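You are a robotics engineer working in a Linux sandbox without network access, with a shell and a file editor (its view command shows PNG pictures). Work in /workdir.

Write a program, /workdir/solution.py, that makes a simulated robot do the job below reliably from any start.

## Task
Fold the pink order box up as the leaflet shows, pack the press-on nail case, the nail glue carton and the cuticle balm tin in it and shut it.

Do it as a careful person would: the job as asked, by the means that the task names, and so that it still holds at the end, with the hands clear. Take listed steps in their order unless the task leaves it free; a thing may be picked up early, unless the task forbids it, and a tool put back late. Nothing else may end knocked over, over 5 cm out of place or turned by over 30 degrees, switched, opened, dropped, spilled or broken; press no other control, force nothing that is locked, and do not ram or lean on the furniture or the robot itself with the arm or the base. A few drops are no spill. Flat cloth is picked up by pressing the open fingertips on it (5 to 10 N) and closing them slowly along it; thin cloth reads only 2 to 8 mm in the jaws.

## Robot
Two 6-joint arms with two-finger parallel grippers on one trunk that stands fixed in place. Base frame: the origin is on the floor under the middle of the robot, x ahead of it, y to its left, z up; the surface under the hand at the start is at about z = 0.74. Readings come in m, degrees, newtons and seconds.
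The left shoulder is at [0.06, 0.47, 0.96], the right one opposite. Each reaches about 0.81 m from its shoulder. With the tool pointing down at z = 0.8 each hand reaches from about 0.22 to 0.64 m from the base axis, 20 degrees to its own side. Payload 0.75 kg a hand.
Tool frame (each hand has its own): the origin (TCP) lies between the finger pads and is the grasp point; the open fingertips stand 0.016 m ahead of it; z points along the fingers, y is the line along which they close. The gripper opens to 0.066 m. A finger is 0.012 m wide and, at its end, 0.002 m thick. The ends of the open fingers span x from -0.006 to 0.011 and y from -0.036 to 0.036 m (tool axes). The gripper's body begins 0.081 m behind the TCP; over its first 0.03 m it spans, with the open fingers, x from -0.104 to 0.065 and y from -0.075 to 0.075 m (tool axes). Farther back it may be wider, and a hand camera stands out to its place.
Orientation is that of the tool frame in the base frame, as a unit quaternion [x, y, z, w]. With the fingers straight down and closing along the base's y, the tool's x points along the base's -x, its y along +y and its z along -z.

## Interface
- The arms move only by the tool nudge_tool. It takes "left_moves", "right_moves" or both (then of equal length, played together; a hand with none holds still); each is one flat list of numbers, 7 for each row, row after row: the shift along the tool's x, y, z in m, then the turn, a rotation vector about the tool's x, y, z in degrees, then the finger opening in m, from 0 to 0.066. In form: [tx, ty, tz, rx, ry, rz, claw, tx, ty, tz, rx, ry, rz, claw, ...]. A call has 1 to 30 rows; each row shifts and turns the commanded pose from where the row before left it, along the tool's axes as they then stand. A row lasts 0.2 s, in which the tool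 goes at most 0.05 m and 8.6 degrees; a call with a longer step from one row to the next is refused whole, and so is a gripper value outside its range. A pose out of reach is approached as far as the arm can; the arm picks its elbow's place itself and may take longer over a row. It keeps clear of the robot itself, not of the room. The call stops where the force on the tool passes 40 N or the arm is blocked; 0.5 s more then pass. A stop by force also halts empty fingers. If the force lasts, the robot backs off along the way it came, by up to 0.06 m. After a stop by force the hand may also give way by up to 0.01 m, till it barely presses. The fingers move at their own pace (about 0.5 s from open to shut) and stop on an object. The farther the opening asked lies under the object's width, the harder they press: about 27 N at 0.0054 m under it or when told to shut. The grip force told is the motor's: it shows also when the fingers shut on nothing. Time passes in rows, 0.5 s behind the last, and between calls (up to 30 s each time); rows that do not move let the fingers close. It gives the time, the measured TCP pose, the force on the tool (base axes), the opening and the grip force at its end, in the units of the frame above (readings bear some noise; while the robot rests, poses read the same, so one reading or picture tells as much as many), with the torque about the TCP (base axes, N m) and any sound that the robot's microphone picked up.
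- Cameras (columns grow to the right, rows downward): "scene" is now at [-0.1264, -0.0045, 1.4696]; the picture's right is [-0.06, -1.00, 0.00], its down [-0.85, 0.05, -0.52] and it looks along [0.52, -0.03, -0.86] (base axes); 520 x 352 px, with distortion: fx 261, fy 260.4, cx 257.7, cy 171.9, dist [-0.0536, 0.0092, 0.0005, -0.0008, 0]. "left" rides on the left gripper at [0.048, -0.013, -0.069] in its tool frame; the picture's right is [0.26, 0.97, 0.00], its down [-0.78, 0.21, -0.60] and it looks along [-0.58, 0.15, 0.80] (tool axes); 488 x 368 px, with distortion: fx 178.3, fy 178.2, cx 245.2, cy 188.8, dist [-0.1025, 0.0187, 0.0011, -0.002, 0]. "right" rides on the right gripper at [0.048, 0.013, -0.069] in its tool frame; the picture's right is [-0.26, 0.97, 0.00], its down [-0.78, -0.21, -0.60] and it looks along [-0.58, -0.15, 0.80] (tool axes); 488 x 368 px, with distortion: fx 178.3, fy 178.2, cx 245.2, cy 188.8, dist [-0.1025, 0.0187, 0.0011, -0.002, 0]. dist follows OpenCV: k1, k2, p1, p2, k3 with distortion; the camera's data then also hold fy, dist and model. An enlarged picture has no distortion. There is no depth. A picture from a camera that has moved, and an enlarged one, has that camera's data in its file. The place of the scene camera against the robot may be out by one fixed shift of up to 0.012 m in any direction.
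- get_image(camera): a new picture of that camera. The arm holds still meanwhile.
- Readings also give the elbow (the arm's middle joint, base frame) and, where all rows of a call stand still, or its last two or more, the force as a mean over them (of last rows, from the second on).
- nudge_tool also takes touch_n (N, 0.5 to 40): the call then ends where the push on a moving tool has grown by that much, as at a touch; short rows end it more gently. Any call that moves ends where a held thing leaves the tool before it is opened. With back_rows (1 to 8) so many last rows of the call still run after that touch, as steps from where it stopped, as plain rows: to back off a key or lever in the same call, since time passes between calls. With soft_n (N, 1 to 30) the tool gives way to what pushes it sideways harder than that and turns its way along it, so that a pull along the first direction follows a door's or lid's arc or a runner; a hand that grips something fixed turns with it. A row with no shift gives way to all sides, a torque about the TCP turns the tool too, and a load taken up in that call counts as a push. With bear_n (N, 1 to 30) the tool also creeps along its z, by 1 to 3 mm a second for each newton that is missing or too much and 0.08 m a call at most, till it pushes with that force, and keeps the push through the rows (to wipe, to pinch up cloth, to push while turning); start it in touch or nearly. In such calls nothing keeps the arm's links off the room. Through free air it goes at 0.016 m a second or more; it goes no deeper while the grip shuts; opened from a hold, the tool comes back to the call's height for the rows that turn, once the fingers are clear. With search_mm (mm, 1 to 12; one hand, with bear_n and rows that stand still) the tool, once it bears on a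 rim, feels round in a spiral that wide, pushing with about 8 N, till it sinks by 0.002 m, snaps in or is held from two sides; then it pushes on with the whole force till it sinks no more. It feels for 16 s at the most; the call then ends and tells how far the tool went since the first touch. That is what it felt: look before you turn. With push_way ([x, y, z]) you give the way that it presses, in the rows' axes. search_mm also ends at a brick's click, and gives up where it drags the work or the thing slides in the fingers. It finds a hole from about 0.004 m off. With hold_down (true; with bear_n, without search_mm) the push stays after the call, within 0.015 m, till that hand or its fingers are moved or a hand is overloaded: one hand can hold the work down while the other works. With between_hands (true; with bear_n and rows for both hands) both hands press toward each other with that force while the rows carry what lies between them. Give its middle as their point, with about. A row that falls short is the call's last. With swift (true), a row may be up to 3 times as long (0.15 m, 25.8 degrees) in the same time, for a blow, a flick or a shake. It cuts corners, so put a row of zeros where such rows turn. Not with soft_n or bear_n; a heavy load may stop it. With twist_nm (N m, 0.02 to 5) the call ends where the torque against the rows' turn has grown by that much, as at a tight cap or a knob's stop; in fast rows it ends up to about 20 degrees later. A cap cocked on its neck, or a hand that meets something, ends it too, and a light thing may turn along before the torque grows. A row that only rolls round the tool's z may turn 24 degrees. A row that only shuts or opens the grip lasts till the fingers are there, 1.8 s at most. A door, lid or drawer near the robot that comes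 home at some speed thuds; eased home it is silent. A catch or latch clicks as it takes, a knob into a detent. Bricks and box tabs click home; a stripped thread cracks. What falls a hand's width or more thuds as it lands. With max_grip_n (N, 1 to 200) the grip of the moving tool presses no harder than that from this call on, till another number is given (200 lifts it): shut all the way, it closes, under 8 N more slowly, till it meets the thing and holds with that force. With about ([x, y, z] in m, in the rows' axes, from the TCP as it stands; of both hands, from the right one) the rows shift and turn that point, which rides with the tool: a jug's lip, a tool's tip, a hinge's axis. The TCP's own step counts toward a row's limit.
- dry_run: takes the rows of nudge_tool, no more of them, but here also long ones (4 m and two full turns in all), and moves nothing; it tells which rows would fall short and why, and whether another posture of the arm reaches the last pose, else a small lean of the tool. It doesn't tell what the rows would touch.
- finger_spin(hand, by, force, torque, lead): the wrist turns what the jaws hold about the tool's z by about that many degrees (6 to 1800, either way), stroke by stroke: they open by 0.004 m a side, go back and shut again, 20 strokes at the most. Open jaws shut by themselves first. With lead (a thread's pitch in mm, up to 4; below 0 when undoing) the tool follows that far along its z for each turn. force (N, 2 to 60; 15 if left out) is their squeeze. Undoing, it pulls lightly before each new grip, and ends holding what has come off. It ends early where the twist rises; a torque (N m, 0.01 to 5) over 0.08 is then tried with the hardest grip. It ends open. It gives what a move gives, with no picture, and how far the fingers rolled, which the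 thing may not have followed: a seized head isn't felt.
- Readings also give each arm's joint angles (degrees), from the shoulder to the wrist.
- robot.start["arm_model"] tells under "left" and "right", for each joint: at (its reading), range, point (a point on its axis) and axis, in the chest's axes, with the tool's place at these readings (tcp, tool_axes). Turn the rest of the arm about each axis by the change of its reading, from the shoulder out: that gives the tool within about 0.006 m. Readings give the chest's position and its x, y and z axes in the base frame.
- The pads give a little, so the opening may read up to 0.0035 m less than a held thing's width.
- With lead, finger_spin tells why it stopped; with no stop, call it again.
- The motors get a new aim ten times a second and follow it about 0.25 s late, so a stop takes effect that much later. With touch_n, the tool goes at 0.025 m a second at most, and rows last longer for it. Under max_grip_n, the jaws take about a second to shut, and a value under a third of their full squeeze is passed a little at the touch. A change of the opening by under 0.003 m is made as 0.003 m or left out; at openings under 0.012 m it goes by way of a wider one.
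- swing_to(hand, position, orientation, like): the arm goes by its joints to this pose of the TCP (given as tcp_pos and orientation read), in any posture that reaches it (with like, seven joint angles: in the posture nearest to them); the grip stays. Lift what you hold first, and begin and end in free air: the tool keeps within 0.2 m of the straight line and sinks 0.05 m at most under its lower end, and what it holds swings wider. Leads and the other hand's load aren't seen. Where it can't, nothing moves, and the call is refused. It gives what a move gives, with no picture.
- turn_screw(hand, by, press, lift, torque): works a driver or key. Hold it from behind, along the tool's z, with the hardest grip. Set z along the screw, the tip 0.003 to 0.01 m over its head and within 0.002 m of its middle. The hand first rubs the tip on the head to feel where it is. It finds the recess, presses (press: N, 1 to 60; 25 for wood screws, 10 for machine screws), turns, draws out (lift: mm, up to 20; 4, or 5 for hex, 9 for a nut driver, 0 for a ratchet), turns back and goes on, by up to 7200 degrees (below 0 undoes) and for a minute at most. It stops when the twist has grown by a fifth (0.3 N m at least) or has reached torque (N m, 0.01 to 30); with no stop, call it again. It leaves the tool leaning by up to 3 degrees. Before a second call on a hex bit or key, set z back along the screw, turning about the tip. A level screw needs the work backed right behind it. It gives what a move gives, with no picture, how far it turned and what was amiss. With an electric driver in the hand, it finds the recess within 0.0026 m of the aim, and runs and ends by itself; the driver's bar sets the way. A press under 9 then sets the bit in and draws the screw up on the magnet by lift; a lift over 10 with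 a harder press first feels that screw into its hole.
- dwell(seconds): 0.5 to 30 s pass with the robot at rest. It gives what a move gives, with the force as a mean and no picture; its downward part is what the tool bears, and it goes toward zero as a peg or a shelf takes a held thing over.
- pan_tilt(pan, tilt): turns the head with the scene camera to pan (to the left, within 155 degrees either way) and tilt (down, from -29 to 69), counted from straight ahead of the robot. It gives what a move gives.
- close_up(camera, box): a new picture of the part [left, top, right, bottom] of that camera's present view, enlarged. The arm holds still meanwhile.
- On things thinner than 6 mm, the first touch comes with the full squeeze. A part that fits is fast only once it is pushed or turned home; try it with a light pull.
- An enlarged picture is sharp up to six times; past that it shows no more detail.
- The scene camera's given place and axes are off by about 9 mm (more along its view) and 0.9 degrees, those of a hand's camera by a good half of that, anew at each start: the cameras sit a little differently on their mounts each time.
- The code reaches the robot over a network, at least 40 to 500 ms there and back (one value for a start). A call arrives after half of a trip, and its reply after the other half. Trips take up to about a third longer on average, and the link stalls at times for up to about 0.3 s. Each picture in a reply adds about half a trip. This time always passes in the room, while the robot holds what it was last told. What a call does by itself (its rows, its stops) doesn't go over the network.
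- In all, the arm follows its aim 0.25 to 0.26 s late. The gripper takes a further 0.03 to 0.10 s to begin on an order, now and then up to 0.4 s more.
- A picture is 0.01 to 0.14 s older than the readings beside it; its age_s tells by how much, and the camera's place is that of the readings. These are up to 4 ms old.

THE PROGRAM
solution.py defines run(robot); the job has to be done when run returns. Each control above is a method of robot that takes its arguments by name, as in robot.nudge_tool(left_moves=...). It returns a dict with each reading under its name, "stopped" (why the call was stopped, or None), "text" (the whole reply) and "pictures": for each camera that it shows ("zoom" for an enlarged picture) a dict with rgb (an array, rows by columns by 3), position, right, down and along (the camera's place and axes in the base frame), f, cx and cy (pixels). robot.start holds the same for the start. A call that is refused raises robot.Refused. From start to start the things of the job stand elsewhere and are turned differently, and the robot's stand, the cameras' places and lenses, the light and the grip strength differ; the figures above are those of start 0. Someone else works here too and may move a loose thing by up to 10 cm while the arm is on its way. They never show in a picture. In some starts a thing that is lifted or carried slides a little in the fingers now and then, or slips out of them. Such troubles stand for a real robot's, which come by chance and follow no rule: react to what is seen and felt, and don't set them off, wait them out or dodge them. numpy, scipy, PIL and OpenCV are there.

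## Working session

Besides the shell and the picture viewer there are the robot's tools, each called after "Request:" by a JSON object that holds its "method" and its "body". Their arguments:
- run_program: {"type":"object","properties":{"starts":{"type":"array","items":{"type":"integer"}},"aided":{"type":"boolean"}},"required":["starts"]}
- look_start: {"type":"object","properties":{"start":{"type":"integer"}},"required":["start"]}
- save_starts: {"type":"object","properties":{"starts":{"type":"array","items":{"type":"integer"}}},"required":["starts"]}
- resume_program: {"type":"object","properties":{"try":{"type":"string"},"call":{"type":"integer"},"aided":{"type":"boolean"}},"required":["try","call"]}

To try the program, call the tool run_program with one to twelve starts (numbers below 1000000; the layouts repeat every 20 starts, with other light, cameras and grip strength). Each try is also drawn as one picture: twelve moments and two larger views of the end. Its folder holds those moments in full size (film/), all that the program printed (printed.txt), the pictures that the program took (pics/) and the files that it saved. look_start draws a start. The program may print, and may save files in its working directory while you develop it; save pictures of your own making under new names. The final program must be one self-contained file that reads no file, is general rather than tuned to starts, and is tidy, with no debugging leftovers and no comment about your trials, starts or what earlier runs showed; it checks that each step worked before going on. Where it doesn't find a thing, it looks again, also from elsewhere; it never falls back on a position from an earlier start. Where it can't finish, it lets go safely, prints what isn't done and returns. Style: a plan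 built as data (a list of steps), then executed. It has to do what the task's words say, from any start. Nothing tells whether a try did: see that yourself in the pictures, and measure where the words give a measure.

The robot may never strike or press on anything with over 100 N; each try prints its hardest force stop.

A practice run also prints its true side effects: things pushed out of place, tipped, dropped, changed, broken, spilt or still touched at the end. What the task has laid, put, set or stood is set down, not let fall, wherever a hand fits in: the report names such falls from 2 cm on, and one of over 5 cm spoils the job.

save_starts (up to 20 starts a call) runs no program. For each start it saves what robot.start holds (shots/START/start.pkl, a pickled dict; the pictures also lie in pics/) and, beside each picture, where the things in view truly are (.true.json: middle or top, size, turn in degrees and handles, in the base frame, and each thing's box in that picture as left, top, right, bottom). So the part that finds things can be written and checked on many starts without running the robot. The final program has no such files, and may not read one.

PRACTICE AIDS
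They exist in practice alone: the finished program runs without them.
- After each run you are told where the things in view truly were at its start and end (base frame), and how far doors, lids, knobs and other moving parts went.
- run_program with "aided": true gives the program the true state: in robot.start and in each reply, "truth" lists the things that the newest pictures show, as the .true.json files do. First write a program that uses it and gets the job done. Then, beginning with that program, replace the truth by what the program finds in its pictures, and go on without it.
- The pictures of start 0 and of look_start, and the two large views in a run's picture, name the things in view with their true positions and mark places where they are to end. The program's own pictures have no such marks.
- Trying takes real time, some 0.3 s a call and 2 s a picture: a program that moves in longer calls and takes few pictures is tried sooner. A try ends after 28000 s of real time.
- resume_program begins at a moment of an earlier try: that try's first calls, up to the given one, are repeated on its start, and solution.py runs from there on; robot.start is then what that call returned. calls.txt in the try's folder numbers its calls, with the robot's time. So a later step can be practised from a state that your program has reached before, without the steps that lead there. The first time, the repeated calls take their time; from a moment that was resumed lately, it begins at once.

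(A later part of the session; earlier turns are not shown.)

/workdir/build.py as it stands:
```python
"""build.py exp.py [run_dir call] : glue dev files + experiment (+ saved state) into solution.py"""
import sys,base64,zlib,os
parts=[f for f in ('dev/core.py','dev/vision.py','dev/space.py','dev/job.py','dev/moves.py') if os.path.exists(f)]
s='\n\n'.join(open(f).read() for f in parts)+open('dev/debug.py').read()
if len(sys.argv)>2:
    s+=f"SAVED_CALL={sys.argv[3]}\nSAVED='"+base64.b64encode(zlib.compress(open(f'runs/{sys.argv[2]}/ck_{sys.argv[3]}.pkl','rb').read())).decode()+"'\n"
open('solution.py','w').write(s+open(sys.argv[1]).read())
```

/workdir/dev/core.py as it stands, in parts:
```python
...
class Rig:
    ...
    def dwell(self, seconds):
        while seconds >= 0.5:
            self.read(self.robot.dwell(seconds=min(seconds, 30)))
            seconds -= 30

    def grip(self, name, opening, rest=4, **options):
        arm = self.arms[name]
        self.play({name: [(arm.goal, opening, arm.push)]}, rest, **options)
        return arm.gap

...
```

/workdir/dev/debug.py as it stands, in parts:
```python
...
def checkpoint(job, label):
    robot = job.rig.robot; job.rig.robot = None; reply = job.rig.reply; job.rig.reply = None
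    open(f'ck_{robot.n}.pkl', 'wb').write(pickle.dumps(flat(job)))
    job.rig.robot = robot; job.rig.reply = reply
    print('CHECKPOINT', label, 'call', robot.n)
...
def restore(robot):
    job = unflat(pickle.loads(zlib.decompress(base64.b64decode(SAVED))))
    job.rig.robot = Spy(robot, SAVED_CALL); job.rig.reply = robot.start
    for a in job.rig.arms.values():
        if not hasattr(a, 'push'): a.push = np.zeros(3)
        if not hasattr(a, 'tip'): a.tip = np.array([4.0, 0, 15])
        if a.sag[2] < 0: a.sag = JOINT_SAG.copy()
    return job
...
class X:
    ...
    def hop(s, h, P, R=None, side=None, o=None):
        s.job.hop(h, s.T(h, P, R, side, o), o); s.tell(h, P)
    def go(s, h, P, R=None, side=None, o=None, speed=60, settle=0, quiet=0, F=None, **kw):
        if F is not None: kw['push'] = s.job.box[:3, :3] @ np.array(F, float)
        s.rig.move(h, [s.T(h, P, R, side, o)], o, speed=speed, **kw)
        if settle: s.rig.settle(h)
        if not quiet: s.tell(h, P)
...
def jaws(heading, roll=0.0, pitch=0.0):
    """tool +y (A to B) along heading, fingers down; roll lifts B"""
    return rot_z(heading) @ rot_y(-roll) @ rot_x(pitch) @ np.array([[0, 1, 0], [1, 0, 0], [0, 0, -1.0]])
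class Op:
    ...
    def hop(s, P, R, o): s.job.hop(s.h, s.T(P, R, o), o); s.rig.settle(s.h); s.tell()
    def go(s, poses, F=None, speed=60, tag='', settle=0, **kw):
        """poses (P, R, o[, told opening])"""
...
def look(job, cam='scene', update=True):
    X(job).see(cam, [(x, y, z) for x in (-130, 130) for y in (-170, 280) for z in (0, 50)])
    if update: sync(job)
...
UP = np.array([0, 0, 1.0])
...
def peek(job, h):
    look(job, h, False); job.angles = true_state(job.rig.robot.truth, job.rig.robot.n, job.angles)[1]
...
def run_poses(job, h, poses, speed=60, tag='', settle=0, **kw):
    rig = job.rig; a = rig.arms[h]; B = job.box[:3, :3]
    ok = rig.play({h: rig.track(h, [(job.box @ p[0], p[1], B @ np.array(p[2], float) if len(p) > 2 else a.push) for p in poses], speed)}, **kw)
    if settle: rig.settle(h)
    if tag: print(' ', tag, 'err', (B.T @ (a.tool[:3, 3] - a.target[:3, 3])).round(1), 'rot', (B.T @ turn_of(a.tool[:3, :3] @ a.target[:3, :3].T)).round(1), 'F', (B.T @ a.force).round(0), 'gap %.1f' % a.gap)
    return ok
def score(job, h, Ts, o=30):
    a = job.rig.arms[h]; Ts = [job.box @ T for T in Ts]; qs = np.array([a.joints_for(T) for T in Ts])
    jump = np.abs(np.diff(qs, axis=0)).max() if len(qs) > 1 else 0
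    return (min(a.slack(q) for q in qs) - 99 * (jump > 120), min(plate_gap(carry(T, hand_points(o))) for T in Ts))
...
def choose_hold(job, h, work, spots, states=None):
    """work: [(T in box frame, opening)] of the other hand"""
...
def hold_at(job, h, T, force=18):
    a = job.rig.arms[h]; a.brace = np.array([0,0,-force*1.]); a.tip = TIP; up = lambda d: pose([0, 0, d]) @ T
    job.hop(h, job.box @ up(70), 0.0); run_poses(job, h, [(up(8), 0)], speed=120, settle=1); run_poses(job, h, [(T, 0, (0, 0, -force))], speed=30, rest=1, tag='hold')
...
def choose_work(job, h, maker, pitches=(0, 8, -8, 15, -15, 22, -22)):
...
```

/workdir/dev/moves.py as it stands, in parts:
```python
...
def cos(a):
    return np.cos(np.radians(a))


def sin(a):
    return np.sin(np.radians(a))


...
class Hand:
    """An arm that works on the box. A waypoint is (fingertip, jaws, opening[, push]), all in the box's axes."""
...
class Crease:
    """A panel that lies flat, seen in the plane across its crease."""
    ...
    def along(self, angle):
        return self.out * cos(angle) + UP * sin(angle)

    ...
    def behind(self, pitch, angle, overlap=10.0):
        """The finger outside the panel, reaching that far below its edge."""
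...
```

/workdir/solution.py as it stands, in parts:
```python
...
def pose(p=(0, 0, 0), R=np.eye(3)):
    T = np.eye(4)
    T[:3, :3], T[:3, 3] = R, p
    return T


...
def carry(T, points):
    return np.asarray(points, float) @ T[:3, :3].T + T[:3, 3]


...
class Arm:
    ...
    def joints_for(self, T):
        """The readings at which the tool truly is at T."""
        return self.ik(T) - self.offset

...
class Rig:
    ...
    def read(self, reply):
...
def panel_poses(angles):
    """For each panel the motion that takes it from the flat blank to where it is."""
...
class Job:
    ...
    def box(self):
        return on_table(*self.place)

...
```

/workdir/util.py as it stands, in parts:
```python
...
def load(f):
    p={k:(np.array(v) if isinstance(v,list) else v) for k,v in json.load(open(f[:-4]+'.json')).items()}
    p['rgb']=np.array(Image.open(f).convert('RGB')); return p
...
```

```bash
cd /workdir
cat t.py q.py; sed -n 1,64p maps.py; python3 -c "
import json
for t in json.load(open('shots/5/pics/000_scene.true.json'))['things']: print(t['name'], t.get('centre'), t.get('size'))
"
```

```text
exec(open('solution.py').read().split('def run(robot)')[0])
class R: 
    start=None; Refused=Exception
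job=restore(R)
a=job.rig.arms['left']; print(a.q,a.goal,a.sag,a.offset,a.lead)
Rr=aim(0,0,120); T=job.box@pose(np.r_[0,-150,11.]-Rr@TIP,Rr); q=a.joints_for(T); print(q, a.ik(a.fk(q)))
exec(open('maps.py').read().split("xs=np.arange")[0])
xs=np.arange(270,441,10.); ys=np.arange(-420,61,10.); yaws=np.arange(-200,70,10.)
G=np.array([(x,y,w) for w in yaws for x in xs for y in ys]); places=np.array([on_table(*g) for g in G])
out=np.vstack([np.array(PANELS[n][3]) for n in ('base','back','lid','flap','left wing','right wing')]); out=np.c_[out,0*out[:,0]]
out=np.vstack([out]+[edge_samples(n,20,'c-')[0]*[1,1,0] for n in ('base','lid','flap')])
def gap(c,size,yaw): return block_gap(carry(inverse(on_table(*c,yaw))@places,out),np.array([(-size[0]/2,size[0]/2),(-size[1]/2,size[1]/2),(-99,99)])).min(1)
g=np.minimum(gap((450,50),(120,240),-132),gap((637,-428),(420,193),-132)-30)
g=np.minimum(g,carry(places,[(x,y,0) for x in (-83,83) for y in (-68,66)])[...,0].min(1)-170)
k=g>15; G,places,g=G[k],places[k],g[k]; print(len(G))
up={n:90 for n in CREASES if 'ear' in n or 'side' in n or n in('front','top','inner')}; M=[]
for s,n in ((-1,'left'),(1,'right')):
    M.append(opmap(places,fold_variants([(s*77,188)],90-90*s,38.6,160),[(-s*x,y) for x in (20,60) for y in (160,190,220)],up,[{n+' wing':a} for a in (90,150)]))
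M.append(opmap(places,fold_variants([(x,236.5) for x in (-35,0,35)],90,38.4,165),[(x,y) for x in (-45,0,45) for y in (135,165)],dict(up,**{'left wing':90,'right wing':90}),[{'flap':a} for a in (90,150)]))
best=[np.maximum(m['left'],m['right']) for m in M]
for ks in ((0,1,2),(0,),(1,),(2,)):
    v=np.min([best[k] for k in ks]+[g-5],0)
    print(ks,(v>12).sum())
    for i in np.argsort(-v)[:7]: print('  ',G[i],g[i].round(),[(M[k]['left'][i].round(),M[k]['right'][i].round()) for k in ks])
import time,sys
for f in ('core','vision','space','job','debug'): exec(open(f'dev/{f}.py').read())
arms={h:Arm(h) for h in HANDS}
def hull_pts(o):
    from scipy.spatial import ConvexHull
    p=hand_points(o,999); return p[ConvexHull(p).vertices]
def margin(arm,places,Ts,o):
    out=[]; pts=carry(Ts,hull_pts(o)).astype(np.float32)   # K,P,3
    low=pts[...,2]+TABLE_Z-PLATE_TOP
    for i in range(0,len(places),max(1,100000//len(Ts))):
        B=places[i:i+max(1,100000//len(Ts))].astype(np.float32)
        q=arm.ik(B[:,None]@Ts.astype(np.float32))
        x=np.einsum('nc,kpc->nkp',B[:,0,:2],pts[...,:2],optimize=True)+B[:,0,3,None,None]-PLATE_X
        out.append(np.minimum(2*arm.slack(q),np.maximum(x,low).min(-1)))
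    return np.vstack(out)
def holds(spots):
    Rs=[aim(az,t,sp) for t in (0,14,26,38) for az in (range(0,360,30) if t else [0]) for sp in range(0,360,45)]
    Ts=np.array([pose(np.r_[s,3.]-R@TIP,R) for s in spots for R in Rs])
    return Ts[carry(Ts,GRIPPER_BODY)[...,2].min(1)>18]
def fold_variants(ats,heading,L,top,tilt=10):
    u = rot_z(heading)[:, 0]; rad = lambda th: u * cs(th)[0] + UP * cs(th)[1]; tan = lambda th: rad(th + 90); V=[]
    for at in ats:
      C = np.r_[at, 1.5]
      def way(th, pitch, dz=0):
        t = np.interp(th, [20, 70], [2.4, tilt]); psi = min(t + 5.7, 90 - th); edge = C + L * rad(th) - 2 * tan(th); d = min(10, (edge[2] - 1.5) / max(cs(psi)[0], 0.1))
        return edge - d * rad(90 - psi) + dz, jaws(heading + 180, t, pitch), float(np.interp(th, [45, 90], [58, 36]))
      for p in (0,10,-10,20,-20):
        for f in (0,1):
            V.append([(tip_pose(*r,f),r[2]) for r in [(C+(L+6)*u,jaws(heading+180,2.4,p),66)]+[way(th,p) for th in (45,90,top)]])
    return V
def opmap(places,V,spots,angles,states):
    H=holds(spots); H=H[shut_hand_gap(H,np.vstack([raised_points(dict(angles,**s)) for s in states]+[[(0,0,999)]]))>5]
    C=np.array([shut_hand_gap(H,np.vstack([carry(T,hand_points(o,30)) for T,o in W]+[carry(pose([0,0,50])@T,hand_points(o,30)) for T,o in (W[0],W[-1])])) for W in V])
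    keep=C.max(0)>8; H,C=H[keep],C[:,keep]; res={}
    for h,g in (HANDS,HANDS[::-1]):
        m=margin(arms[h],places,np.array([T for W in V for T,o in W]),50).reshape(len(places),len(V),-1).min(2)
        ok=m.max(1)>4; best=np.full(len(places),-9.)
        if ok.any():
            mh=margin(arms[g],places[ok],H,0)
            best[ok]=np.max([np.minimum(m[ok,k],np.minimum(mh,C[k]).max(1)) for k in range(len(V))],0)
        res[h]=best
    return res
xs=np.arange(240,441,20.); ys=np.arange(-420,121,20.); yaws=np.arange(-240,120,15.)
G=np.array([(x,y,w) for w in yaws for x in xs for y in ys]); places=np.array([on_table(*g) for g in G])
def show(maps,name):
    rows=[]
    for m in maps:
        im=np.zeros((len(yaws),len(xs),len(ys),3),np.uint8); r,l=(m[h].reshape(im.shape[:3]) for h in ('right','left'))
        im[...,2]=np.clip((r>4)*(60+r*8),0,255); im[...,1]=np.clip((l>4)*(60+l*8),0,255); im[...,0]=40
        im=im[:,::-1,::-1]
        rows.append(np.vstack([np.pad(cv2.resize(i,None,fx=4,fy=4,interpolation=0),((0,2),(0,2),(0,0)),constant_values=255) for i in im]))
    lab=np.full((rows[0].shape[0],50,3),255,np.uint8)
    for k,w in enumerate(yaws): cv2.putText(lab,str(int(w)),(0,k*(len(xs)*4+2)+25),0,0.45,(0,0,0),1)
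    cv2.imwrite(name,np.hstack([lab]+rows))
if __name__=='__main__':
    up={n:90 for n in CREASES if 'ear' in n or 'side' in n or n in('front','top','inner')}
    t=time.time(); M=[]
    for s,n in ((-1,'left'),(1,'right')):
        M.append(opmap(places,fold_variants([(s*81.5,0)],90-90*s,47.2,150),[(-s*x,y) for x in (20,60) for y in (-45,0,45)],{},[{n+' side':a} for a in (90,150)]))
    for s,n in ((-1,'left'),(1,'right')):
        M.append(opmap(places,fold_variants([(s*77,188)],90-90*s,38.6,160),[(-s*x,y) for x in (20,60) for y in (160,190,220)],up,[{n+' wing':a} for a in (90,150)])); print(time.time()-t)
    M.append(opmap(places,fold_variants([(x,236.5) for x in (-35,0,35)],90,38.4,165),[(x,y) for x in (-45,0,45) for y in (135,165)],dict(up,**{'left wing':90,'right wing':90}),[{'flap':a} for a in (90,150)]))
    M.append(opmap(places,fold_variants([(x,236.5) for x in (-35,0,35)],90,38.4,165),[(x,y) for x in (-55,0,55) for y in (135,165)],up,[{'flap':a} for a in (90,150)]))
    show(M,'v/a.png'); pickle.dump(M,open('v/M.pkl','wb'))
pink order box [0.327, -0.139, 0.741] [0.163, 0.133, 0.003]
press-on nail case [0.509, -0.004, 0.756] [0.08, 0.045, 0.017]
pink order box inside None [0.136, 0.096]
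nail glue carton [0.45, 0.05, 0.756] [0.07, 0.026, 0.017]
cuticle balm tin [0.394, 0.1, 0.756] [0.042, 0.042, 0.017]
pink order box left front ear [0.362, -0.003, 0.741] None
order board [0.45, 0.05, 0.744] [0.12, 0.24, 0.008]
pink order box back wall [0.378, -0.214, 0.741] None
pink order box right side [0.24, -0.198, 0.741] None
pink order box front wall [0.276, -0.064, 0.741] None
pink order box inner wall [0.246, -0.02, 0.741] None
pink order box left side [0.414, -0.08, 0.741] None
pink order box wall top [0.261, -0.042, 0.741] None
pink order box right back ear [0.29, -0.272, 0.741] None
pink order box right front ear [0.188, -0.121, 0.741] None
pink order box left back ear [0.464, -0.154, 0.741] None
```

```bash
cd /workdir && cat >> dev/debug.py <<'EOF'
def lid_state(e): return {'back': e / 1.87, 'lid': e * 0.72 / 1.87, 'flap': e * 0.15 / 1.87}
def lid_way(e, x, pitch, overlap, P=0., roll=2.4):
    M = panel_poses(lid_state(e))['flap']; edge = carry(M, [x, 275.5, 0.3]); along = lambda a: np.array([0, cos(a), sin(a)])
    chord = edge - [x, 66.6, 1.5]; L = np.linalg.norm(chord); chord /= L; b = e / 1.87
    lean = min(roll + 5.7, 90 - e)
    return edge - overlap * along(90 - lean), jaws(-90, roll, pitch), 62., -P * chord + 9 * min(b, 8.4 + 0.4 * b) / L * np.cross([1, 0, 0], chord)
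def raise_lid(job, h, x=0., top=142):
    g = 'left' if h == 'right' else 'right'
    p, f, W = choose_work(job, h, lambda p: [lid_way(e, x, p, 0 if e < 60 else 24)[:3] for e in np.linspace(0, top, 8)])
    hold_at(job, g, choose_hold(job, g, W, [(x, y) for x in (-40, 0, 40) for y in (-30, -15, 0)], [lid_state(e) for e in np.arange(90, top + 6, 5)])[0])
    hand = Hand(job, h, f, g); R = jaws(-90, 2.4, p); out = np.array([x, 282, 0.2])
    hand.hop((out + 60 * UP, R, 66.)); hand.go([(out + 8 * UP, R, 66.)], settle=True); hand.go([(out, R, 66., -5 * UP)], speed=30, rest=1)
    dz = (hand.tip - out)[2] * UP; P = 4.
    w = lid_way(0, x, p, 0, P); hand.go([(w[0] + dz, w[1], w[2], w[3] - 2 * UP)], speed=30, rest=3); print('edge', hand.tip - w[0], job.rig.reply[h + '_grasp_force'])
    def run(es, speed=50):
        ws = [lid_way(e, x, p, np.interp(e, [56, 82], [0, 24]), np.interp(e, [50, 85], [P, 0])) for e in es]
        hand.go([(w[0] + dz, *w[1:]) for w in ws], speed=speed); print(es[-1], 'err', (hand.tip - ws[-1][0] - dz).round(1), 'grip', job.rig.reply[h + '_grasp_force']); peek(job, h)
    run([1, 2, 4, 8, 12, 16, 20], 30); run(np.arange(24, 57, 4.)); run(np.arange(59, 84, 3.)); run(np.linspace(88, top, 12))
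    job.rig.dwell(10); look(job, 'scene', False)
    hand.go([lid_way(e, x, p, 24)[:3] for e in np.linspace(top - 8, 65, 10)], speed=90)
    w = lid_way(65, x, p, 24); hand.go([(w[0] + [0, 5, 70], *w[1:3])], speed=120); look(job)
def wing_pose(angles, sx, phi, flip, up=0, tilt=27, r=31, y=206):
    name = ('left' if sx < 0 else 'right') + ' wing'
    zt = -np.array([sx * sin(tilt), cos(tilt), 0]); yt = np.array([0, 0, 1 - 2. * flip]); R = np.stack([np.cross(yt, zt), yt, zt], 1)
    return panel_poses(dict(angles, **{name: phi}))[name] @ pose(np.array([sx * (77 + r), y, 1.5]) - R @ [4, 0, 15 + up], R)
def twist_wing(job, h, sx, top=152, wait=30, flip=None):
    name = ('left' if sx < 0 else 'right') + ' wing'; p0 = job.angles[name]; rest = dict(job.angles); mid = dict(rest)
    more = 85 - rest['back'] - rest['lid']; mid['back'] += more / 2; mid['lid'] += more / 2
    at = lambda p, f, up=0, A=mid: wing_pose(A, sx, p, f, up)
    sc = [score(job, h, [at(p, f) for p in np.linspace(p0, top, 8)], 20) for f in (0, 1)]; print(name, np.round(sc))
    f = int(np.argmax([min(s[0], s[1], 15) for s in sc])) if flip is None else flip
    job.rig.arms[h].tip = np.array([4., 0, 15])
    job.hop(h, job.box @ pose([0, 0, 50]) @ at(p0, f, 45, rest), 30.); run_poses(job, h, [(at(p0, f, 45, rest), 30), (at(p0, f, 0, rest), 30)], settle=1); peek(job, h)
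    job.rig.grip(h, 0, max_grip_n=200); print('gap', job.rig.arms[h].gap)
    for a, b in ((p0, 90), (95, 130), (135, top)):
        run_poses(job, h, [(at(p, f), 0) for p in np.linspace(a, b, int((b - a) / 5) + 2)], tag=str(b), rest=1); look(job, 'scene', False)
    job.rig.dwell(wait); peek(job, h)
    run_poses(job, h, [(at(p, f), 0) for p in np.linspace(top - 5, 90, 12)] + [(at(90, f, 0, rest), 0)]); job.rig.grip(h, 20); run_poses(job, h, [(at(90, f, 45, rest), 20), (pose([0, 0, 60]) @ at(90, f, 45, rest), 20)])
    look(job)
EOF
sed -i 's/X(job).see(cam, \[(x, y, z) for x in (-130, 130) for y in (-170, 280) for z in (0, 50)\])/X(job).see(cam, [(x, y, z) for x in (-130, 130) for y in (-130, 260) for z in (0, 150)])/' dev/debug.py
cat > e.py <<'EOF'
def run(robot):
    job=restore(robot); look(job); print(job.place, job.angles)
    raise_lid(job,'right')
    checkpoint(job,'raised')
    twist_wing(job,'right',1)
    checkpoint(job,'rw')
    twist_wing(job,'right',-1)
    checkpoint(job,'lw')
EOF
python3 build.py e.py 045_start5 447 && cat > t.py <<'EOF'
exec(open('solution.py').read().split('def run(robot)')[0])
class R: 
    start=None; Refused=Exception
job=restore(R); print(job.place)
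h='right';g='left';top=142;x=0
p, f, W = choose_work(job, h, lambda p: [lid_way(e, x, p, 0 if e < 60 else 24)[:3] for e in np.linspace(0, top, 8)])
choose_hold(job, g, W, [(x, y) for x in (-40, 0, 40) for y in (-30, -15, 0)], [lid_state(e) for e in np.arange(90, top + 6, 5)])
for sx in (1,-1):
  for e in (70,85,100):
    A=dict(job.angles,back=e*.55,lid=e*.45,flap=0)
    print(sx,e,np.round([score(job, h, [wing_pose(A,sx,p, f) for p in np.linspace(0, 152, 12)], 20) for f in (0, 1)]).ravel())
EOF
python3 t.py
```

```text
[ 314.4  -108.64 -157.14]
   work (0, 0) [24. 89.]
   hold ((0, 0), 40, 32, 150) slack,other,walls,plate,low [ 6. 27.  2. 80. 37.]
1 70 [  1.  54. -99.  46.]
1 85 [-3. 52.  9. 46.]
1 100 [-106.   43.   22.   40.]
-1 70 [   7.   87. -109.  132.]
-1 85 [  -4.   82. -109.  114.]
-1 100 [  -6.   60. -105.   96.]
```

```bash
cd /workdir && cat > t.py <<'EOF'
exec(open('solution.py').read().split('def run(robot)')[0])
class R: 
    start=None; Refused=Exception
job=restore(R); print(job.place)
a=job.rig.arms['right']
for sx in (1,-1):
  for e in (70,95):
    A=dict(job.angles,back=e*.55,lid=e*.45,flap=0)
    print(sx,e)
    print(np.array([np.r_[p,a.joints_for(job.box@wing_pose(A,sx,p,0))] for p in np.linspace(0,152,6)]).round())
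EOF
python3 t.py
```

```text
[ 314.4  -108.64 -157.14]
1 70
[[  0.  34. -15. 154.  50.  14. -31.]
 [ 30.  50. -13. 146. -14.  22.  71.]
 [ 61.  53.  -4. 133. -16.  41. 103.]
 [ 91.  50.   6. 119.  -8.  57. 122.]
 [122.  44.  15. 108.   0.  70. 139.]
 [152.  36.  21. 101.  10.  78. 156.]]
1 95
[[   0.   67.   -8.  140.  -40.   35.   71.]
 [  30.   74.    2.  129.  -39.   52.  104.]
 [  61.   73.   13.  115.  -32.   67.  125.]
 [  91.   67.   22.  102.  -24.   79.  143.]
 [ 122.   60.   27.   92.  -15.   88.  162.]
 [ 152.   52.   29.   88.   -5.   90. -177.]]
-1 70
[[   0.   27.   58.   38.   19.  108.    1.]
 [  30.   33.   53.   43.    8.  103.  -24.]
 [  61.   39.   42.   62.   -2.   88.  -47.]
 [  91.   43.   29.   83.   -9.   68.  -69.]
 [ 122.   44.   18.  103.  -12.   46.  -93.]
 [ 152.   39.   11.  118.   -2.   25. -132.]]
-1 95
[[  0.  39.  69.  11.   2. 125.  18.]
 [ 30.  46.  70.  11. -11. 125. -11.]
 [ 61.  52.  58.  35. -21. 110. -35.]
 [ 91.  57.  44.  63. -28.  89. -54.]
 [122.  59.  31.  86. -34.  69. -73.]
 [152.  58.  19. 105. -38.  49. -97.]]
```

```bash
cd /workdir && sed -i 's/def twist_wing(job, h, sx, top=152, wait=30, flip=None):/def twist_wing(job, h, sx, top=152, wait=30, flip=None, e=85):/; s/more = 85 - rest/more = e - rest/' dev/debug.py && cat > e.py <<'EOF'
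def run(robot):
    job=restore(robot); look(job); print(job.place, job.angles)
    raise_lid(job,'right')
    checkpoint(job,'raised')
    twist_wing(job,'right',-1,e=68)
    checkpoint(job,'lw')
    twist_wing(job,'right',1,e=92)
    checkpoint(job,'rw')
EOF
python3 build.py e.py 045_start5 447
```

```text
(no output)
```

Request:
{"method": "resume_program", "body": {"try": "045_start5", "call": 447, "aided": true}}

```text
start 5: the program crashed; ended at 1063 s after 26 calls; force stops 0; side effects: order box is still touched; picture: runs/051_start5/film.png
truly, at the start (base frame, m): pink order box middle [0.327, -0.139, 0.741], turned -146.0 degrees; press-on nail case middle [0.509, -0.004, 0.756], turned -132.0 degrees; pink order box inside top [0.328, -0.14, 0.743], turned -146.0 degrees; nail glue carton middle [0.45, 0.05, 0.756], turned -132.0 degrees; cuticle balm tin middle [0.394, 0.1, 0.756], turned -132.0 degrees; pink order box left front ear middle [0.362, -0.003, 0.741], turned to -0.0 degrees (shut 90.0, open 0.0); order board middle [0.45, 0.05, 0.744], turned -132.0 degrees; pink order box back wall middle [0.378, -0.214, 0.741], turned to -0.0 degrees (shut 90.0, open 0.0); pink order box right side middle [0.24, -0.198, 0.741], turned to -0.0 degrees (shut 90.0, open 0.0); pink order box front wall middle [0.276, -0.064, 0.741], turned to -0.0 degrees (shut 90.0, open 0.0); pink order box inner wall middle [0.246, -0.02, 0.741], turned to 0.0 degrees (shut 90.0, open 0.0); pink order box left side middle [0.414, -0.08, 0.741], turned to -0.0 degrees (shut 90.0, open 0.0); pink order box wall top middle [0.261, -0.042, 0.741], turned to -0.0 degrees (shut 90.0, open 0.0); pink order box right back ear middle [0.29, -0.272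, 0.741], turned to 0.0 degrees (shut 90.0, open 0.0); pink order box right front ear middle [0.188, -0.121, 0.741], turned to -0.0 degrees (shut 90.0, open 0.0); pink order box left back ear middle [0.464, -0.154, 0.741], turned to 0.0 degrees (shut 90.0, open 0.0)
truly, at the end (base frame, m): pink order box middle [0.321, -0.11, 0.741], turned -157.0 degrees; press-on nail case middle [0.509, -0.004, 0.756], turned -132.0 degrees; pink order box inside top [0.322, -0.111, 0.743], turned -157.0 degrees; nail glue carton middle [0.45, 0.05, 0.756], turned -132.0 degrees; cuticle balm tin middle [0.394, 0.1, 0.756], turned -132.0 degrees; pink order box inner wall middle [0.298, -0.055, 0.766], turned to 97.5 degrees (shut 90.0, open 0.0); pink order box front wall middle [0.295, -0.048, 0.765], turned to 89.4 degrees (shut 90.0, open 0.0); pink order box wall top middle [0.296, -0.051, 0.789], turned to 81.5 degrees (shut 90.0, open 0.0); pink order box left side middle [0.397, -0.077, 0.765], turned to 88.8 degrees (shut 90.0, open 0.0); pink order box left back ear middle [0.397, -0.146, 0.765], turned to 90.2 degrees (shut 90.0, open 0.0); pink order box right side middle [0.246, -0.142, 0.765], turned to 90.3 degrees (shut 90.0, open 0.0); pink order box right back ear middle [0.296, -0.189, 0.765], turned to 89.9 degrees (shut 90.0, open 0.0); pink order box back wall middle [0.357, -0.193, 0.741], turned to 0.0 degrees (shut 90.0, open 0.0); pink order box lid middle [0.39, -0.27, 0.751], turned to 8.4 degrees (shut 90.0, open 0.0); order board middle [0.45, 0.05, 0.744], turned -132.0 degrees; pink order box left lid wing middle [0.478, -0.235, 0.751], turned to 0.1 degrees (shut 90.0, open 0.0)
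truly, parts that move: pink order box left front ear turns from 90 (shut) to 0 (open) degrees: -0 at the start, -0 to -0 on the way, -0 at the end; pink order box back wall turns from 90 (shut) to 0 (open) degrees: -0 at the start, -0 to 8.1 on the way, 0 at the end; pink order box right side turns from 90 (shut) to 0 (open) degrees: -0 at the start, -0 to 90.3 on the way, 90.3 at the end; pink order box front wall turns from 90 (shut) to 0 (open) degrees: -0 at the start, -0 to 89.4 on the way, 89.4 at the end; pink order box inner wall turns from 90 (shut) to 0 (open) degrees: 0 at the start, 0 to 97.5 on the way, 97.5 at the end; pink order box left side turns from 90 (shut) to 0 (open) degrees: -0 at the start, -0 to 88.8 on the way, 88.8 at the end; pink order box wall top turns from 90 (shut) to 0 (open) degrees: -0 at the start, -0 to 81.5 on the way, 81.5 at the end; pink order box right back ear turns from 90 (shut) to 0 (open) degrees: 0 at the start, 0 to 89.9 on the way, 89.9 at the end
 -0.109, 0.742] -157.0 tilt 0; right back ear 89.9; right side 90.3; left back ear 90.2; wall top 81.5; left side 88.8
   moved [-0.  0.] 0.0 now [ 314.4 -108.6 -157.1]
[ 314.4  -108.64 -157.14] {'front': 89.4, 'top': 81.5, 'inner': 97.5, 'back': 0.0, 'lid': -0.0, 'flap': 0.0, 'left side': 88.8, 'left front ear': 89.6, 'left back ear': 90.2, 'left wing': 0.1, 'right side': 90.3, 'right front ear': 89.5, 'right back ear': 89.9, 'right wing': 0.1}
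   work (0, 0) [24. 89.]
   hold ((0, 0), 40, 32, 150) slack,other,walls,plate,low [ 6. 27.  2. 80. 37.]
  hold err [-1.4 -0.1  3.5] rot [ 0.1 -0.2 -0.3] F [  2. -11.  20.] gap 0.0
edge [1.54 2.01 0.28] 0.0
20 err [ 1.2  2.3 -2.8] grip 2.4
   SEE 462 right box [0.321, -0.109, 0.741] -157.0 tilt 0; lid flap 1.6; lid 10.0; back wall 8.1; inner wall 97.5; front wall 89.4
56.0 err [ 0.8 -7.  -3.6] grip 0.0
   SEE 464 right lid 8.4; back wall 0.0
83.0 err [ 1.  -1.8 -1.2] grip 0.0
   SEE 466 right 
142.0 err [ 2.5 -3.5 -2. ] grip 0.0
   SEE 468 right 
   SEE 470 scene 
   SEE 473 scene box [0.321, -0.11, 0.741] -157.0 tilt 0
   moved [-0.3  0.6] 0.1 now [ 314.9 -109.1 -157.1]
CHECKPOINT raised call 473
left wing [[  7.  82.]
 [ -8. 136.]]
Traceback (most recent call last):
  File "solution.py", line 1294, in run
    twist_wing(job,'right',-1,e=68)
    ~~~~~~~~~~^^^^^^^^^^^^^^^^^^^^^
  File "solution.py", line 1281, in twist_wing
    job.hop(h, job.box @ pose([0, 0, 50]) @ at(p0, f, 45, rest), 30.); run_poses(job, h, [(at(p0, f, 45, rest), 30), (at(p0, f, 0, rest), 30)], settle=1); peek(job, h)
    ~~~~~~~^^^^^^^^^^^^^^^^^^^^^^^^^^^^^^^^^^^^^^^^^^^^^^^^^^^^^^^^^^
  File "solution.py", line 708, in hop
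    return self.rig.move(name, way + [T], opening, speed=220, by_joints=True, rest=2)
           ~~~~~~~~~~~~~^^^^^^^^^^^^^^^^^^^^^^^^^^^^^^^^^^^^^^^^^^^^^^^^^^^^^^^^^^^^^
  File "solution.py", line 257, in move
    return self.play({name: self.track(name, [(T, arm.opening, push) for T in poses], speed, by_joints)}, rest, **options)
                            ~~~~~~~~~~^^^^^^^^^^^^^^^^^^^^^^^^^^^^^^^^^^^^^^^^^^^^^^^^^^^^^^^^^^^^^^^^^
  File "solution.py", line 243, in track
    raise Trouble(f"the {name} hand cannot reach {B[:3, 3].round()}")
<run_path>.Trouble: the right hand cannot reach [ 542. -291.  813.]
```

```bash
cd /workdir && cat >> dev/debug.py <<'EOF'
def lid_way2(rest, e, x, pitch, P=1.5):
    e0 = rest['back'] + rest['lid'] + rest['flap']; t = np.clip((e - e0) / 70, 0, 1); nat = lid_state(e); nat0 = lid_state(e0)
    A = {k: nat[k] + (1 - t) * (rest[k] - nat0[k]) for k in nat}
    edge = carry(panel_poses(A)['flap'], [x, 275.5, 0.3]); along = lambda a: np.array([0, cos(a), sin(a)])
    chord = edge - [x, 66.6, 1.5]; L = np.linalg.norm(chord); chord /= L; b = max(0, A['back'])
    roll = np.interp(e, [15, 70], [26, 2.4]); lean = min(roll + 5.7, 90 - e); overlap = min(24, (edge[2] - 2.5) / cos(lean)) if e < 60 else 24
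    return edge - overlap * along(90 - lean), jaws(-90, roll, pitch), 62., -P * chord * (e < 80) + 9 * min(b, 8.4 + 0.4 * b) / L * np.cross([1, 0, 0], chord)
def sweep_lid(job, h, x=0., top=142):
    g = 'left' if h == 'right' else 'right'; rest = dict(job.angles); e0 = rest['back'] + rest['lid'] + rest['flap']
    p, f, W = choose_work(job, h, lambda p: [lid_way2(rest, e, x, p)[:3] for e in np.linspace(e0, top, 8)])
    hand = Hand(job, h, f, g); w = lid_way2(rest, e0, x, p)
    hand.hop((w[0] + [0, 30, 60], *w[1:3])); hand.go([(w[0] + [0, 14, 2], *w[1:3])], settle=True); hand.go([w], speed=30, rest=1)
    def run(es, speed=60):
        ws = [lid_way2(rest, e, x, p) for e in es]
        hand.go(ws, speed=speed); print(es[-1], 'err', (hand.tip - ws[-1][0]).round(1), 'grip', job.rig.reply[h + '_grasp_force']); peek(job, h)
    run(np.arange(e0 + 2, 40, 4.)); run(np.arange(42, 84, 4.)); run(np.linspace(88, top, 12))
    job.rig.dwell(10); look(job, 'scene', False)
    hand.go([lid_way2(rest, e, x, p)[:3] for e in np.linspace(top - 8, 62, 10)], speed=90)
    w = lid_way2(rest, 62, x, p); hand.go([(w[0] + [0, 5, 70], *w[1:3])], speed=120); look(job)
EOF
cat > e.py <<'EOF'
def run(robot):
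    job=restore(robot)
    sweep_lid(job,'right')
    checkpoint(job,'raised')
    twist_wing(job,'right',-1,e=68)
    checkpoint(job,'lw')
    twist_wing(job,'right',1,e=92)
    checkpoint(job,'rw')
EOF
python3 build.py e.py 051_start5 473
```

```text
(no output)
```

Request:
{"method": "resume_program", "body": {"try": "051_start5", "call": 473, "aided": true}}

```text
start 5: the program crashed; ended at 1099 s after 14 calls; force stops 0; side effects: order box is still touched; picture: runs/052_start5/film.png
truly, at the start (base frame, m): pink order box middle [0.327, -0.139, 0.741], turned -146.0 degrees; press-on nail case middle [0.509, -0.004, 0.756], turned -132.0 degrees; pink order box inside top [0.328, -0.14, 0.743], turned -146.0 degrees; nail glue carton middle [0.45, 0.05, 0.756], turned -132.0 degrees; cuticle balm tin middle [0.394, 0.1, 0.756], turned -132.0 degrees; pink order box left front ear middle [0.362, -0.003, 0.741], turned to -0.0 degrees (shut 90.0, open 0.0); order board middle [0.45, 0.05, 0.744], turned -132.0 degrees; pink order box back wall middle [0.378, -0.214, 0.741], turned to -0.0 degrees (shut 90.0, open 0.0); pink order box right side middle [0.24, -0.198, 0.741], turned to -0.0 degrees (shut 90.0, open 0.0); pink order box front wall middle [0.276, -0.064, 0.741], turned to -0.0 degrees (shut 90.0, open 0.0); pink order box inner wall middle [0.246, -0.02, 0.741], turned to 0.0 degrees (shut 90.0, open 0.0); pink order box left side middle [0.414, -0.08, 0.741], turned to -0.0 degrees (shut 90.0, open 0.0); pink order box wall top middle [0.261, -0.042, 0.741], turned to -0.0 degrees (shut 90.0, open 0.0); pink order box right back ear middle [0.29, -0.272, 0.741], turned to 0.0 degrees (shut 90.0, open 0.0);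 pink order box right front ear middle [0.188, -0.121, 0.741], turned to -0.0 degrees (shut 90.0, open 0.0); pink order box left back ear middle [0.464, -0.154, 0.741], turned to 0.0 degrees (shut 90.0, open 0.0)
truly, at the end (base frame, m): pink order box middle [0.321, -0.11, 0.741], turned -157.0 degrees; press-on nail case middle [0.509, -0.004, 0.756], turned -132.0 degrees; pink order box inside top [0.322, -0.111, 0.743], turned -157.0 degrees; nail glue carton middle [0.45, 0.05, 0.756], turned -132.0 degrees; cuticle balm tin middle [0.394, 0.1, 0.756], turned -132.0 degrees; pink order box inner wall middle [0.298, -0.055, 0.766], turned to 97.5 degrees (shut 90.0, open 0.0); pink order box front wall middle [0.295, -0.048, 0.765], turned to 89.4 degrees (shut 90.0, open 0.0); pink order box wall top middle [0.297, -0.051, 0.789], turned to 81.5 degrees (shut 90.0, open 0.0); pink order box lid flap middle [0.382, -0.251, 0.904], turned to 1.5 degrees (shut 90.0, open 0.0); pink order box left side middle [0.397, -0.077, 0.765], turned to 88.8 degrees (shut 90.0, open 0.0); pink order box left back ear middle [0.397, -0.146, 0.766], turned to 90.2 degrees (shut 90.0, open 0.0); pink order box right side middle [0.247, -0.141, 0.765], turned to 90.3 degrees (shut 90.0, open 0.0); pink order box back wall middle [0.355, -0.188, 0.756], turned to 38.9 degrees (shut 90.0, open 0.0); pink order box right back ear middle [0.296, -0.189, 0.765], turned to 89.9 degrees (shut 90.0, open 0.0); pink order box lid middle [0.371, -0.225, 0.828], turned to 29.9 degrees (shut 90.0, open 0.0); pink order box left lid wing middle [0.458, -0.189, 0.831], turned to 0.1 degrees (shut 90.0, open 0.0)
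truly, parts that move: pink order box left front ear turns from 90 (shut) to 0 (open) degrees: -0 at the start, -0 to 89.6 on the way, 89.6 at the end; pink order box back wall turns from 90 (shut) to 0 (open) degrees: -0 at the start, -0 to 75.2 on the way, 38.9 at the end; pink order box right side turns from 90 (shut) to 0 (open) degrees: -0 at the start, -0 to 90.3 on the way, 90.3 at the end; pink order box front wall turns from 90 (shut) to 0 (open) degrees: -0 at the start, -0 to 89.4 on the way, 89.4 at the end; pink order box inner wall turns from 90 (shut) to 0 (open) degrees: 0 at the start, 0 to 97.5 on the way, 97.5 at the end; pink order box left side turns from 90 (shut) to 0 (open) degrees: -0 at the start, -0 to 88.8 on the way, 88.8 at the end; pink order box wall top turns from 90 (shut) to 0 (open) degrees: -0 at the start, -0 to 81.5 on the way, 81.5 at the end; pink order box right back ear turns from 90 (shut) to 0 (open) degrees: 0 at the start, 0 to 89.9 on the way, 89.9 at the end
   work (0, 0) [30. 89.]
39.5 err [ 0.9 -2.9 -1.9] grip 0.6
   SEE 478 right box [0.321, -0.11, 0.741] -157.0 tilt 0; lid flap 1.4; inner wall 97.5; front wall 89.4; wall top 81.5; left front ear 89.6; lid 29.7; left side 88.8; left back ear 90.2; right side 90.3; right back ear 89.9; back wall 10.3
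82.0 err [ 0.4  0.1 -1.6] grip 0.3
   SEE 480 right lid flap 2.6; lid 43.5; back wall 35.9
   # 481 ['the left wrist leant on something, up to 4 N']
142.0 err [1.6 2.6 1.1] grip 2.0
   SEE 482 right lid flap 5.2; lid 55.8; back wall 75.2
   # 483 ['the left wrist leant on something, up to 4 N']
   SEE 484 scene box [0.321, -0.109, 0.741] -157.0 tilt 0
   SEE 487 scene box [0.321, -0.11, 0.741] -157.0 tilt 0; lid flap 1.5; lid 29.9; back wall 38.9
   moved [-0.4  0. ] -0.1 now [ 315.2 -109.  -157.2]
CHECKPOINT raised call 487
left wing [[  7.  87.]
 [ -9. 135.]]
Traceback (most recent call last):
  File "solution.py", line 1313, in run
    twist_wing(job,'right',-1,e=68)
    ~~~~~~~~~~^^^^^^^^^^^^^^^^^^^^^
  File "solution.py", line 1281, in twist_wing
    job.hop(h, job.box @ pose([0, 0, 50]) @ at(p0, f, 45, rest), 30.); run_poses(job, h, [(at(p0, f, 45, rest), 30), (at(p0, f, 0, rest), 30)], settle=1); peek(job, h)
    ~~~~~~~^^^^^^^^^^^^^^^^^^^^^^^^^^^^^^^^^^^^^^^^^^^^^^^^^^^^^^^^^^
  File "solution.py", line 708, in hop
    return self.rig.move(name, way + [T], opening, speed=220, by_joints=True, rest=2)
           ~~~~~~~~~~~~~^^^^^^^^^^^^^^^^^^^^^^^^^^^^^^^^^^^^^^^^^^^^^^^^^^^^^^^^^^^^^
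  File "solution.py", line 257, in move
    return self.play({name: self.track(name, [(T, arm.opening, push) for T in poses], speed, by_joints)}, rest, **options)
                            ~~~~~~~~~~^^^^^^^^^^^^^^^^^^^^^^^^^^^^^^^^^^^^^^^^^^^^^^^^^^^^^^^^^^^^^^^^^
  File "solution.py", line 243, in track
    raise Trouble(f"the {name} hand cannot reach {B[:3, 3].round()}")
<run_path>.Trouble: the right hand cannot reach [ 503. -198.  955.]
```

```bash
cd /workdir && python3 - <<'EOF'
s=open('dev/debug.py').read()
s=s.replace("job.hop(h, job.box @ pose([0, 0, 50]) @ at(p0, f, 45, rest), 30.); run_poses(job, h, [(at(p0, f, 45, rest), 30), (at(p0, f, 0, rest), 30)], settle=1)",
"job.hop(h, job.box @ wing_pose(rest, sx, p0, f, 90, 5), 30.); run_poses(job, h, [(wing_pose(rest, sx, p0, f, 25, 15), 30), (at(p0, f, 0, rest), 30)], settle=1)")
s=s.replace("run_poses(job, h, [(at(90, f, 45, rest), 20), (pose([0, 0, 60]) @ at(90, f, 45, rest), 20)])","run_poses(job, h, [(wing_pose(rest, sx, 90, f, 25, 20), 20), (wing_pose(rest, sx, 90, f, 100, 5), 20)])")
open('dev/debug.py','w').write(s)
EOF
cat > e.py <<'EOF'
def run(robot):
    job=restore(robot)
    twist_wing(job,'right',-1,e=68)
    checkpoint(job,'lw')
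    twist_wing(job,'right',1,e=92)
    checkpoint(job,'rw')
EOF
python3 build.py e.py 052_start5 487
```

```text
(no output)
```

Request:
{"method": "resume_program", "body": {"try": "052_start5", "call": 487, "aided": true}}

```text
start 5: the program ran to its end; ended at 1220 s after 38 calls; force stops 0; side effects: order box is still touched; order box right dust is still touched; picture: runs/053_start5/film.png
truly, at the start (base frame, m): pink order box middle [0.327, -0.139, 0.741], turned -146.0 degrees; press-on nail case middle [0.509, -0.004, 0.756], turned -132.0 degrees; pink order box inside top [0.328, -0.14, 0.743], turned -146.0 degrees; nail glue carton middle [0.45, 0.05, 0.756], turned -132.0 degrees; cuticle balm tin middle [0.394, 0.1, 0.756], turned -132.0 degrees; pink order box left front ear middle [0.362, -0.003, 0.741], turned to -0.0 degrees (shut 90.0, open 0.0); order board middle [0.45, 0.05, 0.744], turned -132.0 degrees; pink order box back wall middle [0.378, -0.214, 0.741], turned to -0.0 degrees (shut 90.0, open 0.0); pink order box right side middle [0.24, -0.198, 0.741], turned to -0.0 degrees (shut 90.0, open 0.0); pink order box front wall middle [0.276, -0.064, 0.741], turned to -0.0 degrees (shut 90.0, open 0.0); pink order box inner wall middle [0.246, -0.02, 0.741], turned to 0.0 degrees (shut 90.0, open 0.0); pink order box left side middle [0.414, -0.08, 0.741], turned to -0.0 degrees (shut 90.0, open 0.0); pink order box wall top middle [0.261, -0.042, 0.741], turned to -0.0 degrees (shut 90.0, open 0.0); pink order box right back ear middle [0.29, -0.272, 0.741], turned to 0.0 degrees (shut 90.0, open 0.0); pink order box right front ear middle [0.188, -0.121, 0.741], turned to -0.0 degrees (shut 90.0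, open 0.0); pink order box left back ear middle [0.464, -0.154, 0.741], turned to 0.0 degrees (shut 90.0, open 0.0)
truly, at the end (base frame, m): pink order box middle [0.323, -0.108, 0.741], turned -156.0 degrees; press-on nail case middle [0.509, -0.004, 0.756], turned -132.0 degrees; pink order box inside top [0.324, -0.109, 0.743], turned -156.0 degrees; nail glue carton middle [0.45, 0.05, 0.756], turned -132.0 degrees; cuticle balm tin middle [0.394, 0.1, 0.756], turned -132.0 degrees; pink order box right lid wing middle [0.283, -0.25, 0.838], turned to 1.0 degrees (shut 90.0, open 0.0); pink order box inner wall middle [0.299, -0.053, 0.766], turned to 97.5 degrees (shut 90.0, open 0.0); pink order box front wall middle [0.296, -0.047, 0.765], turned to 89.4 degrees (shut 90.0, open 0.0); pink order box wall top middle [0.297, -0.05, 0.789], turned to 81.6 degrees (shut 90.0, open 0.0); pink order box left side middle [0.398, -0.074, 0.765], turned to 88.8 degrees (shut 90.0, open 0.0); pink order box left back ear middle [0.4, -0.143, 0.766], turned to 90.2 degrees (shut 90.0, open 0.0); pink order box right side middle [0.249, -0.141, 0.765], turned to 90.3 degrees (shut 90.0, open 0.0); pink order box back wall middle [0.357, -0.184, 0.759], turned to 46.2 degrees (shut 90.0, open 0.0); pink order box right back ear middle [0.299, -0.188, 0.765], turned to 89.9 degrees (shut 90.0, open 0.0); pink order box lid flap middle [0.377, -0.228, 0.914], turned to -1.2 degrees (shut 90.0, open 0.0); pink order box lid middle [0.369, -0.211, 0.836], turned to 31.0 degrees (shut 90.0, open 0.0)
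truly, parts that move: pink order box left front ear turns from 90 (shut) to 0 (open) degrees: -0 at the start, -0 to -0 on the way, -0 at the end; pink order box back wall turns from 90 (shut) to 0 (open) degrees: -0 at the start, -0 to 75.2 on the way, 46.2 at the end; pink order box right side turns from 90 (shut) to 0 (open) degrees: -0 at the start, -0 to 90.3 on the way, 90.3 at the end; pink order box front wall turns from 90 (shut) to 0 (open) degrees: -0 at the start, -0 to 89.4 on the way, 89.4 at the end; pink order box inner wall turns from 90 (shut) to 0 (open) degrees: 0 at the start, 0 to 97.5 on the way, 97.5 at the end; pink order box left side turns from 90 (shut) to 0 (open) degrees: -0 at the start, -0 to 88.8 on the way, 88.8 at the end; pink order box wall top turns from 90 (shut) to 0 (open) degrees: -0 at the start, -0 to 81.6 on the way, 81.6 at the end; pink order box right back ear turns from 90 (shut) to 0 (open) degrees: 0 at the start, 0 to 89.9 on the way, 89.9 at the end
left wing [[  7.  87.]
 [ -9. 135.]]
   SEE 494 right box [0.321, -0.109, 0.741] -157.0 tilt 0; inner wall 97.5; front wall 89.4; wall top 81.5; left side 88.8; left back ear 90.2; right side 90.3; back wall 38.8; right back ear 89.9; lid flap 1.5; lid 29.9
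gap 1.8
  90 err [-1.5  2.6 -1.5] rot [ 0.2  0.  -0.6] F [-13.  -4.  -2.] gap 1.8
   SEE 497 scene left lid wing 88.6; back wall 37.9
  130 err [-2.3  1.8  0.3] rot [-0.4 -0.1 -0.5] F [-11.  -3.  -3.] gap 1.8
   SEE 499 scene left lid wing 128.8; back wall 40.8; lid 26.9
  152 err [-2.3  2.6  0.9] rot [-0.6 -0.1 -1.4] F [-10.  -2.  -2.] gap 1.8
   SEE 501 scene left lid wing 149.8; back wall 41.9; lid flap -15.2; lid 24.1
   SEE 503 right box [0.321, -0.11, 0.741] -157.0 tilt 0; back wall 44.5; lid flap -14.6; lid 21.0
   SEE 507 scene left lid wing 88.9; back wall 38.7; lid flap -1.2; lid 27.6
   moved [ 0.7 -0.1] -0.4 now [ 314.6 -109.1 -157.6]
CHECKPOINT lw call 507
right wing [[-109.   48.]
 [  16.   46.]]
   SEE 512 right 
gap 1.8
   # 514 ['right hand out of reach, approached as far as the arm can: row 2 (row 2: joint 6 at its end (1 is at the shoulder); short by 0.011 m and 2.0 degrees)']
  90 err [0. 0. 0.] rot [0. 0. 0.] F [7. 5. 2.] gap 2.1
   SEE 515 scene box [0.321, -0.109, 0.741] -157.0 tilt 0; back wall 40.5; lid 35.2; right lid wing 1.1
   # 516 ['right hand out of reach, approached as far as the arm can: row 1 (row 1: joint 6 at its end (1 is at the shoulder); short by 0.015 m and 4.0 degrees)']
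  130 err [0. 0. 0.] rot [0. 0. 0.] F [9. 5. 4.] gap 2.3
   SEE 517 scene back wall 41.3; right lid wing 2.3
   # 518 ['right hand out of reach, approached as far as the arm can: row 1 (row 1: joint 6 at its end (1 is at the shoulder); short by 0.013 m and 4.0 degrees)']
  152 err [0. 0. 0.] rot [0. 0. 0.] F [11.  7.  6.] gap 2.8
   SEE 519 scene box [0.322, -0.109, 0.741] -157.0 tilt 0; back wall 42.6; lid 34.5; right lid wing 3.5
   SEE 521 right box [0.323, -0.108, 0.741] -156.0 tilt 0; back wall 46.2; lid 30.4
   # 522 ['right hand out of reach, approached as far as the arm can: row 1 (row 1: joint 6 at its end (1 is at the shoulder); short by 0.014 m and 4.0 degrees)']
   # 524 ['right hand out of reach, approached as far as the arm can: row 1 (row 1: joint 6 at its end (1 is at the shoulder); short by 0.006 m and 4.0 degrees)']
   SEE 525 scene lid 31.0; right lid wing 1.0
   moved [-2.8 -0.6] 1.3 now [ 317.  -107.4 -156.2]
CHECKPOINT rw call 525
```

```bash
cd /workdir
cat >> dev/debug.py <<'EOF'
def flap_way(rest, t, x, pitch, top=100., r=28.):
    A = {'back': rest['back'] * (1 - t), 'lid': rest['lid'] * (1 - t), 'flap': rest['flap'] + (top - rest['flap']) * t}
    M = panel_poses(A)['flap']; e = sum(A.values()); T = 7 * min(A['flap'], 8.4 + 0.4 * A['flap'])
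    return carry(M, [x, 236.5 + r, 0.]), jaws(-90, 90 - e - 4 * min(1, 3 * t), pitch), 0., M[:3, 2] * 0.5 * T / r * t - 3 * t * UP
def fold_flap(job, h, x=0., top=165, wait=20):
    g = 'left' if h == 'right' else 'right'; rest = dict(job.angles); c = Crease((x, 236.5), 90, 38.4, 7.)
    p, f, W = choose_work(job, h, lambda p: [flap_way(rest, t, x, p)[:3] for t in np.linspace(0, 1, 6)] + [c.behind(p, a)[:3] for a in (100, top)])
    hand = Hand(job, h, f, g); P, R, _, _ = flap_way(rest, 0, x, p); d = -R[:, 2]; P = P - R[:, 1] * 15
    hand.hop((P + 60 * d, R, 30.)); hand.go([(P, R, 30.)], settle=True); job.rig.grip(h, 0, max_grip_n=200); print('gap', hand.arm.gap)
    def run(ws, tag, speed=60):
        hand.go(ws, speed=speed, rest=1); print(tag, 'err', (hand.tip - ws[-1][0]).round(1), 'grip', job.rig.reply[h + '_grasp_force'], hand.arm.gap); look(job, 'scene', False)
    run([flap_way(rest, t, x, p) for t in np.linspace(0.05, 0.5, 8)], 'half'); run([flap_way(rest, t, x, p) for t in np.linspace(0.55, 1, 8)], 'flat')
    a, b = flap_way(rest, 1, x, p), c.behind(p, 100); b = (*b[:3], b[3] - 3 * UP)
    run([(a[0] + (b[0] - a[0]) * t, jaws(-90, -14 + 24 * t, p), 3 + 33 * t, a[3] + (b[3] - a[3]) * min(1, 3 * t)) for t in np.linspace(0.1, 1, 10)], 'open')
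    run([c.behind(p, th) for th in np.linspace(105, 135, 6)], '135', 40); run([c.behind(p, th) for th in np.linspace(140, top, 6)], 'top', 40)
    w = c.behind(p, top); run([(w[0], w[1], o, w[3]) for o in np.linspace(32, 0, 9)], 'shut')
    job.rig.dwell(wait)
    run([(*c.behind(p, th)[:2], 0.) for th in np.arange(top - 10, 110, -10)], 'back')
    w = c.behind(p, 110); hand.go([(w[0] + [0, 25, 30], w[1], 0.), (w[0] + [0, 35, 150], w[1], 0.)], speed=150); look(job)
EOF
cat > e.py <<'EOF'
def run(robot):
    job=restore(robot)
    twist_wing(job,'right',1,e=72,flip=0)
    checkpoint(job,'rw')
    fold_flap(job,'right')
    checkpoint(job,'flap')
EOF
python3 build.py e.py 053_start5 507
```

```text
(no output)
```

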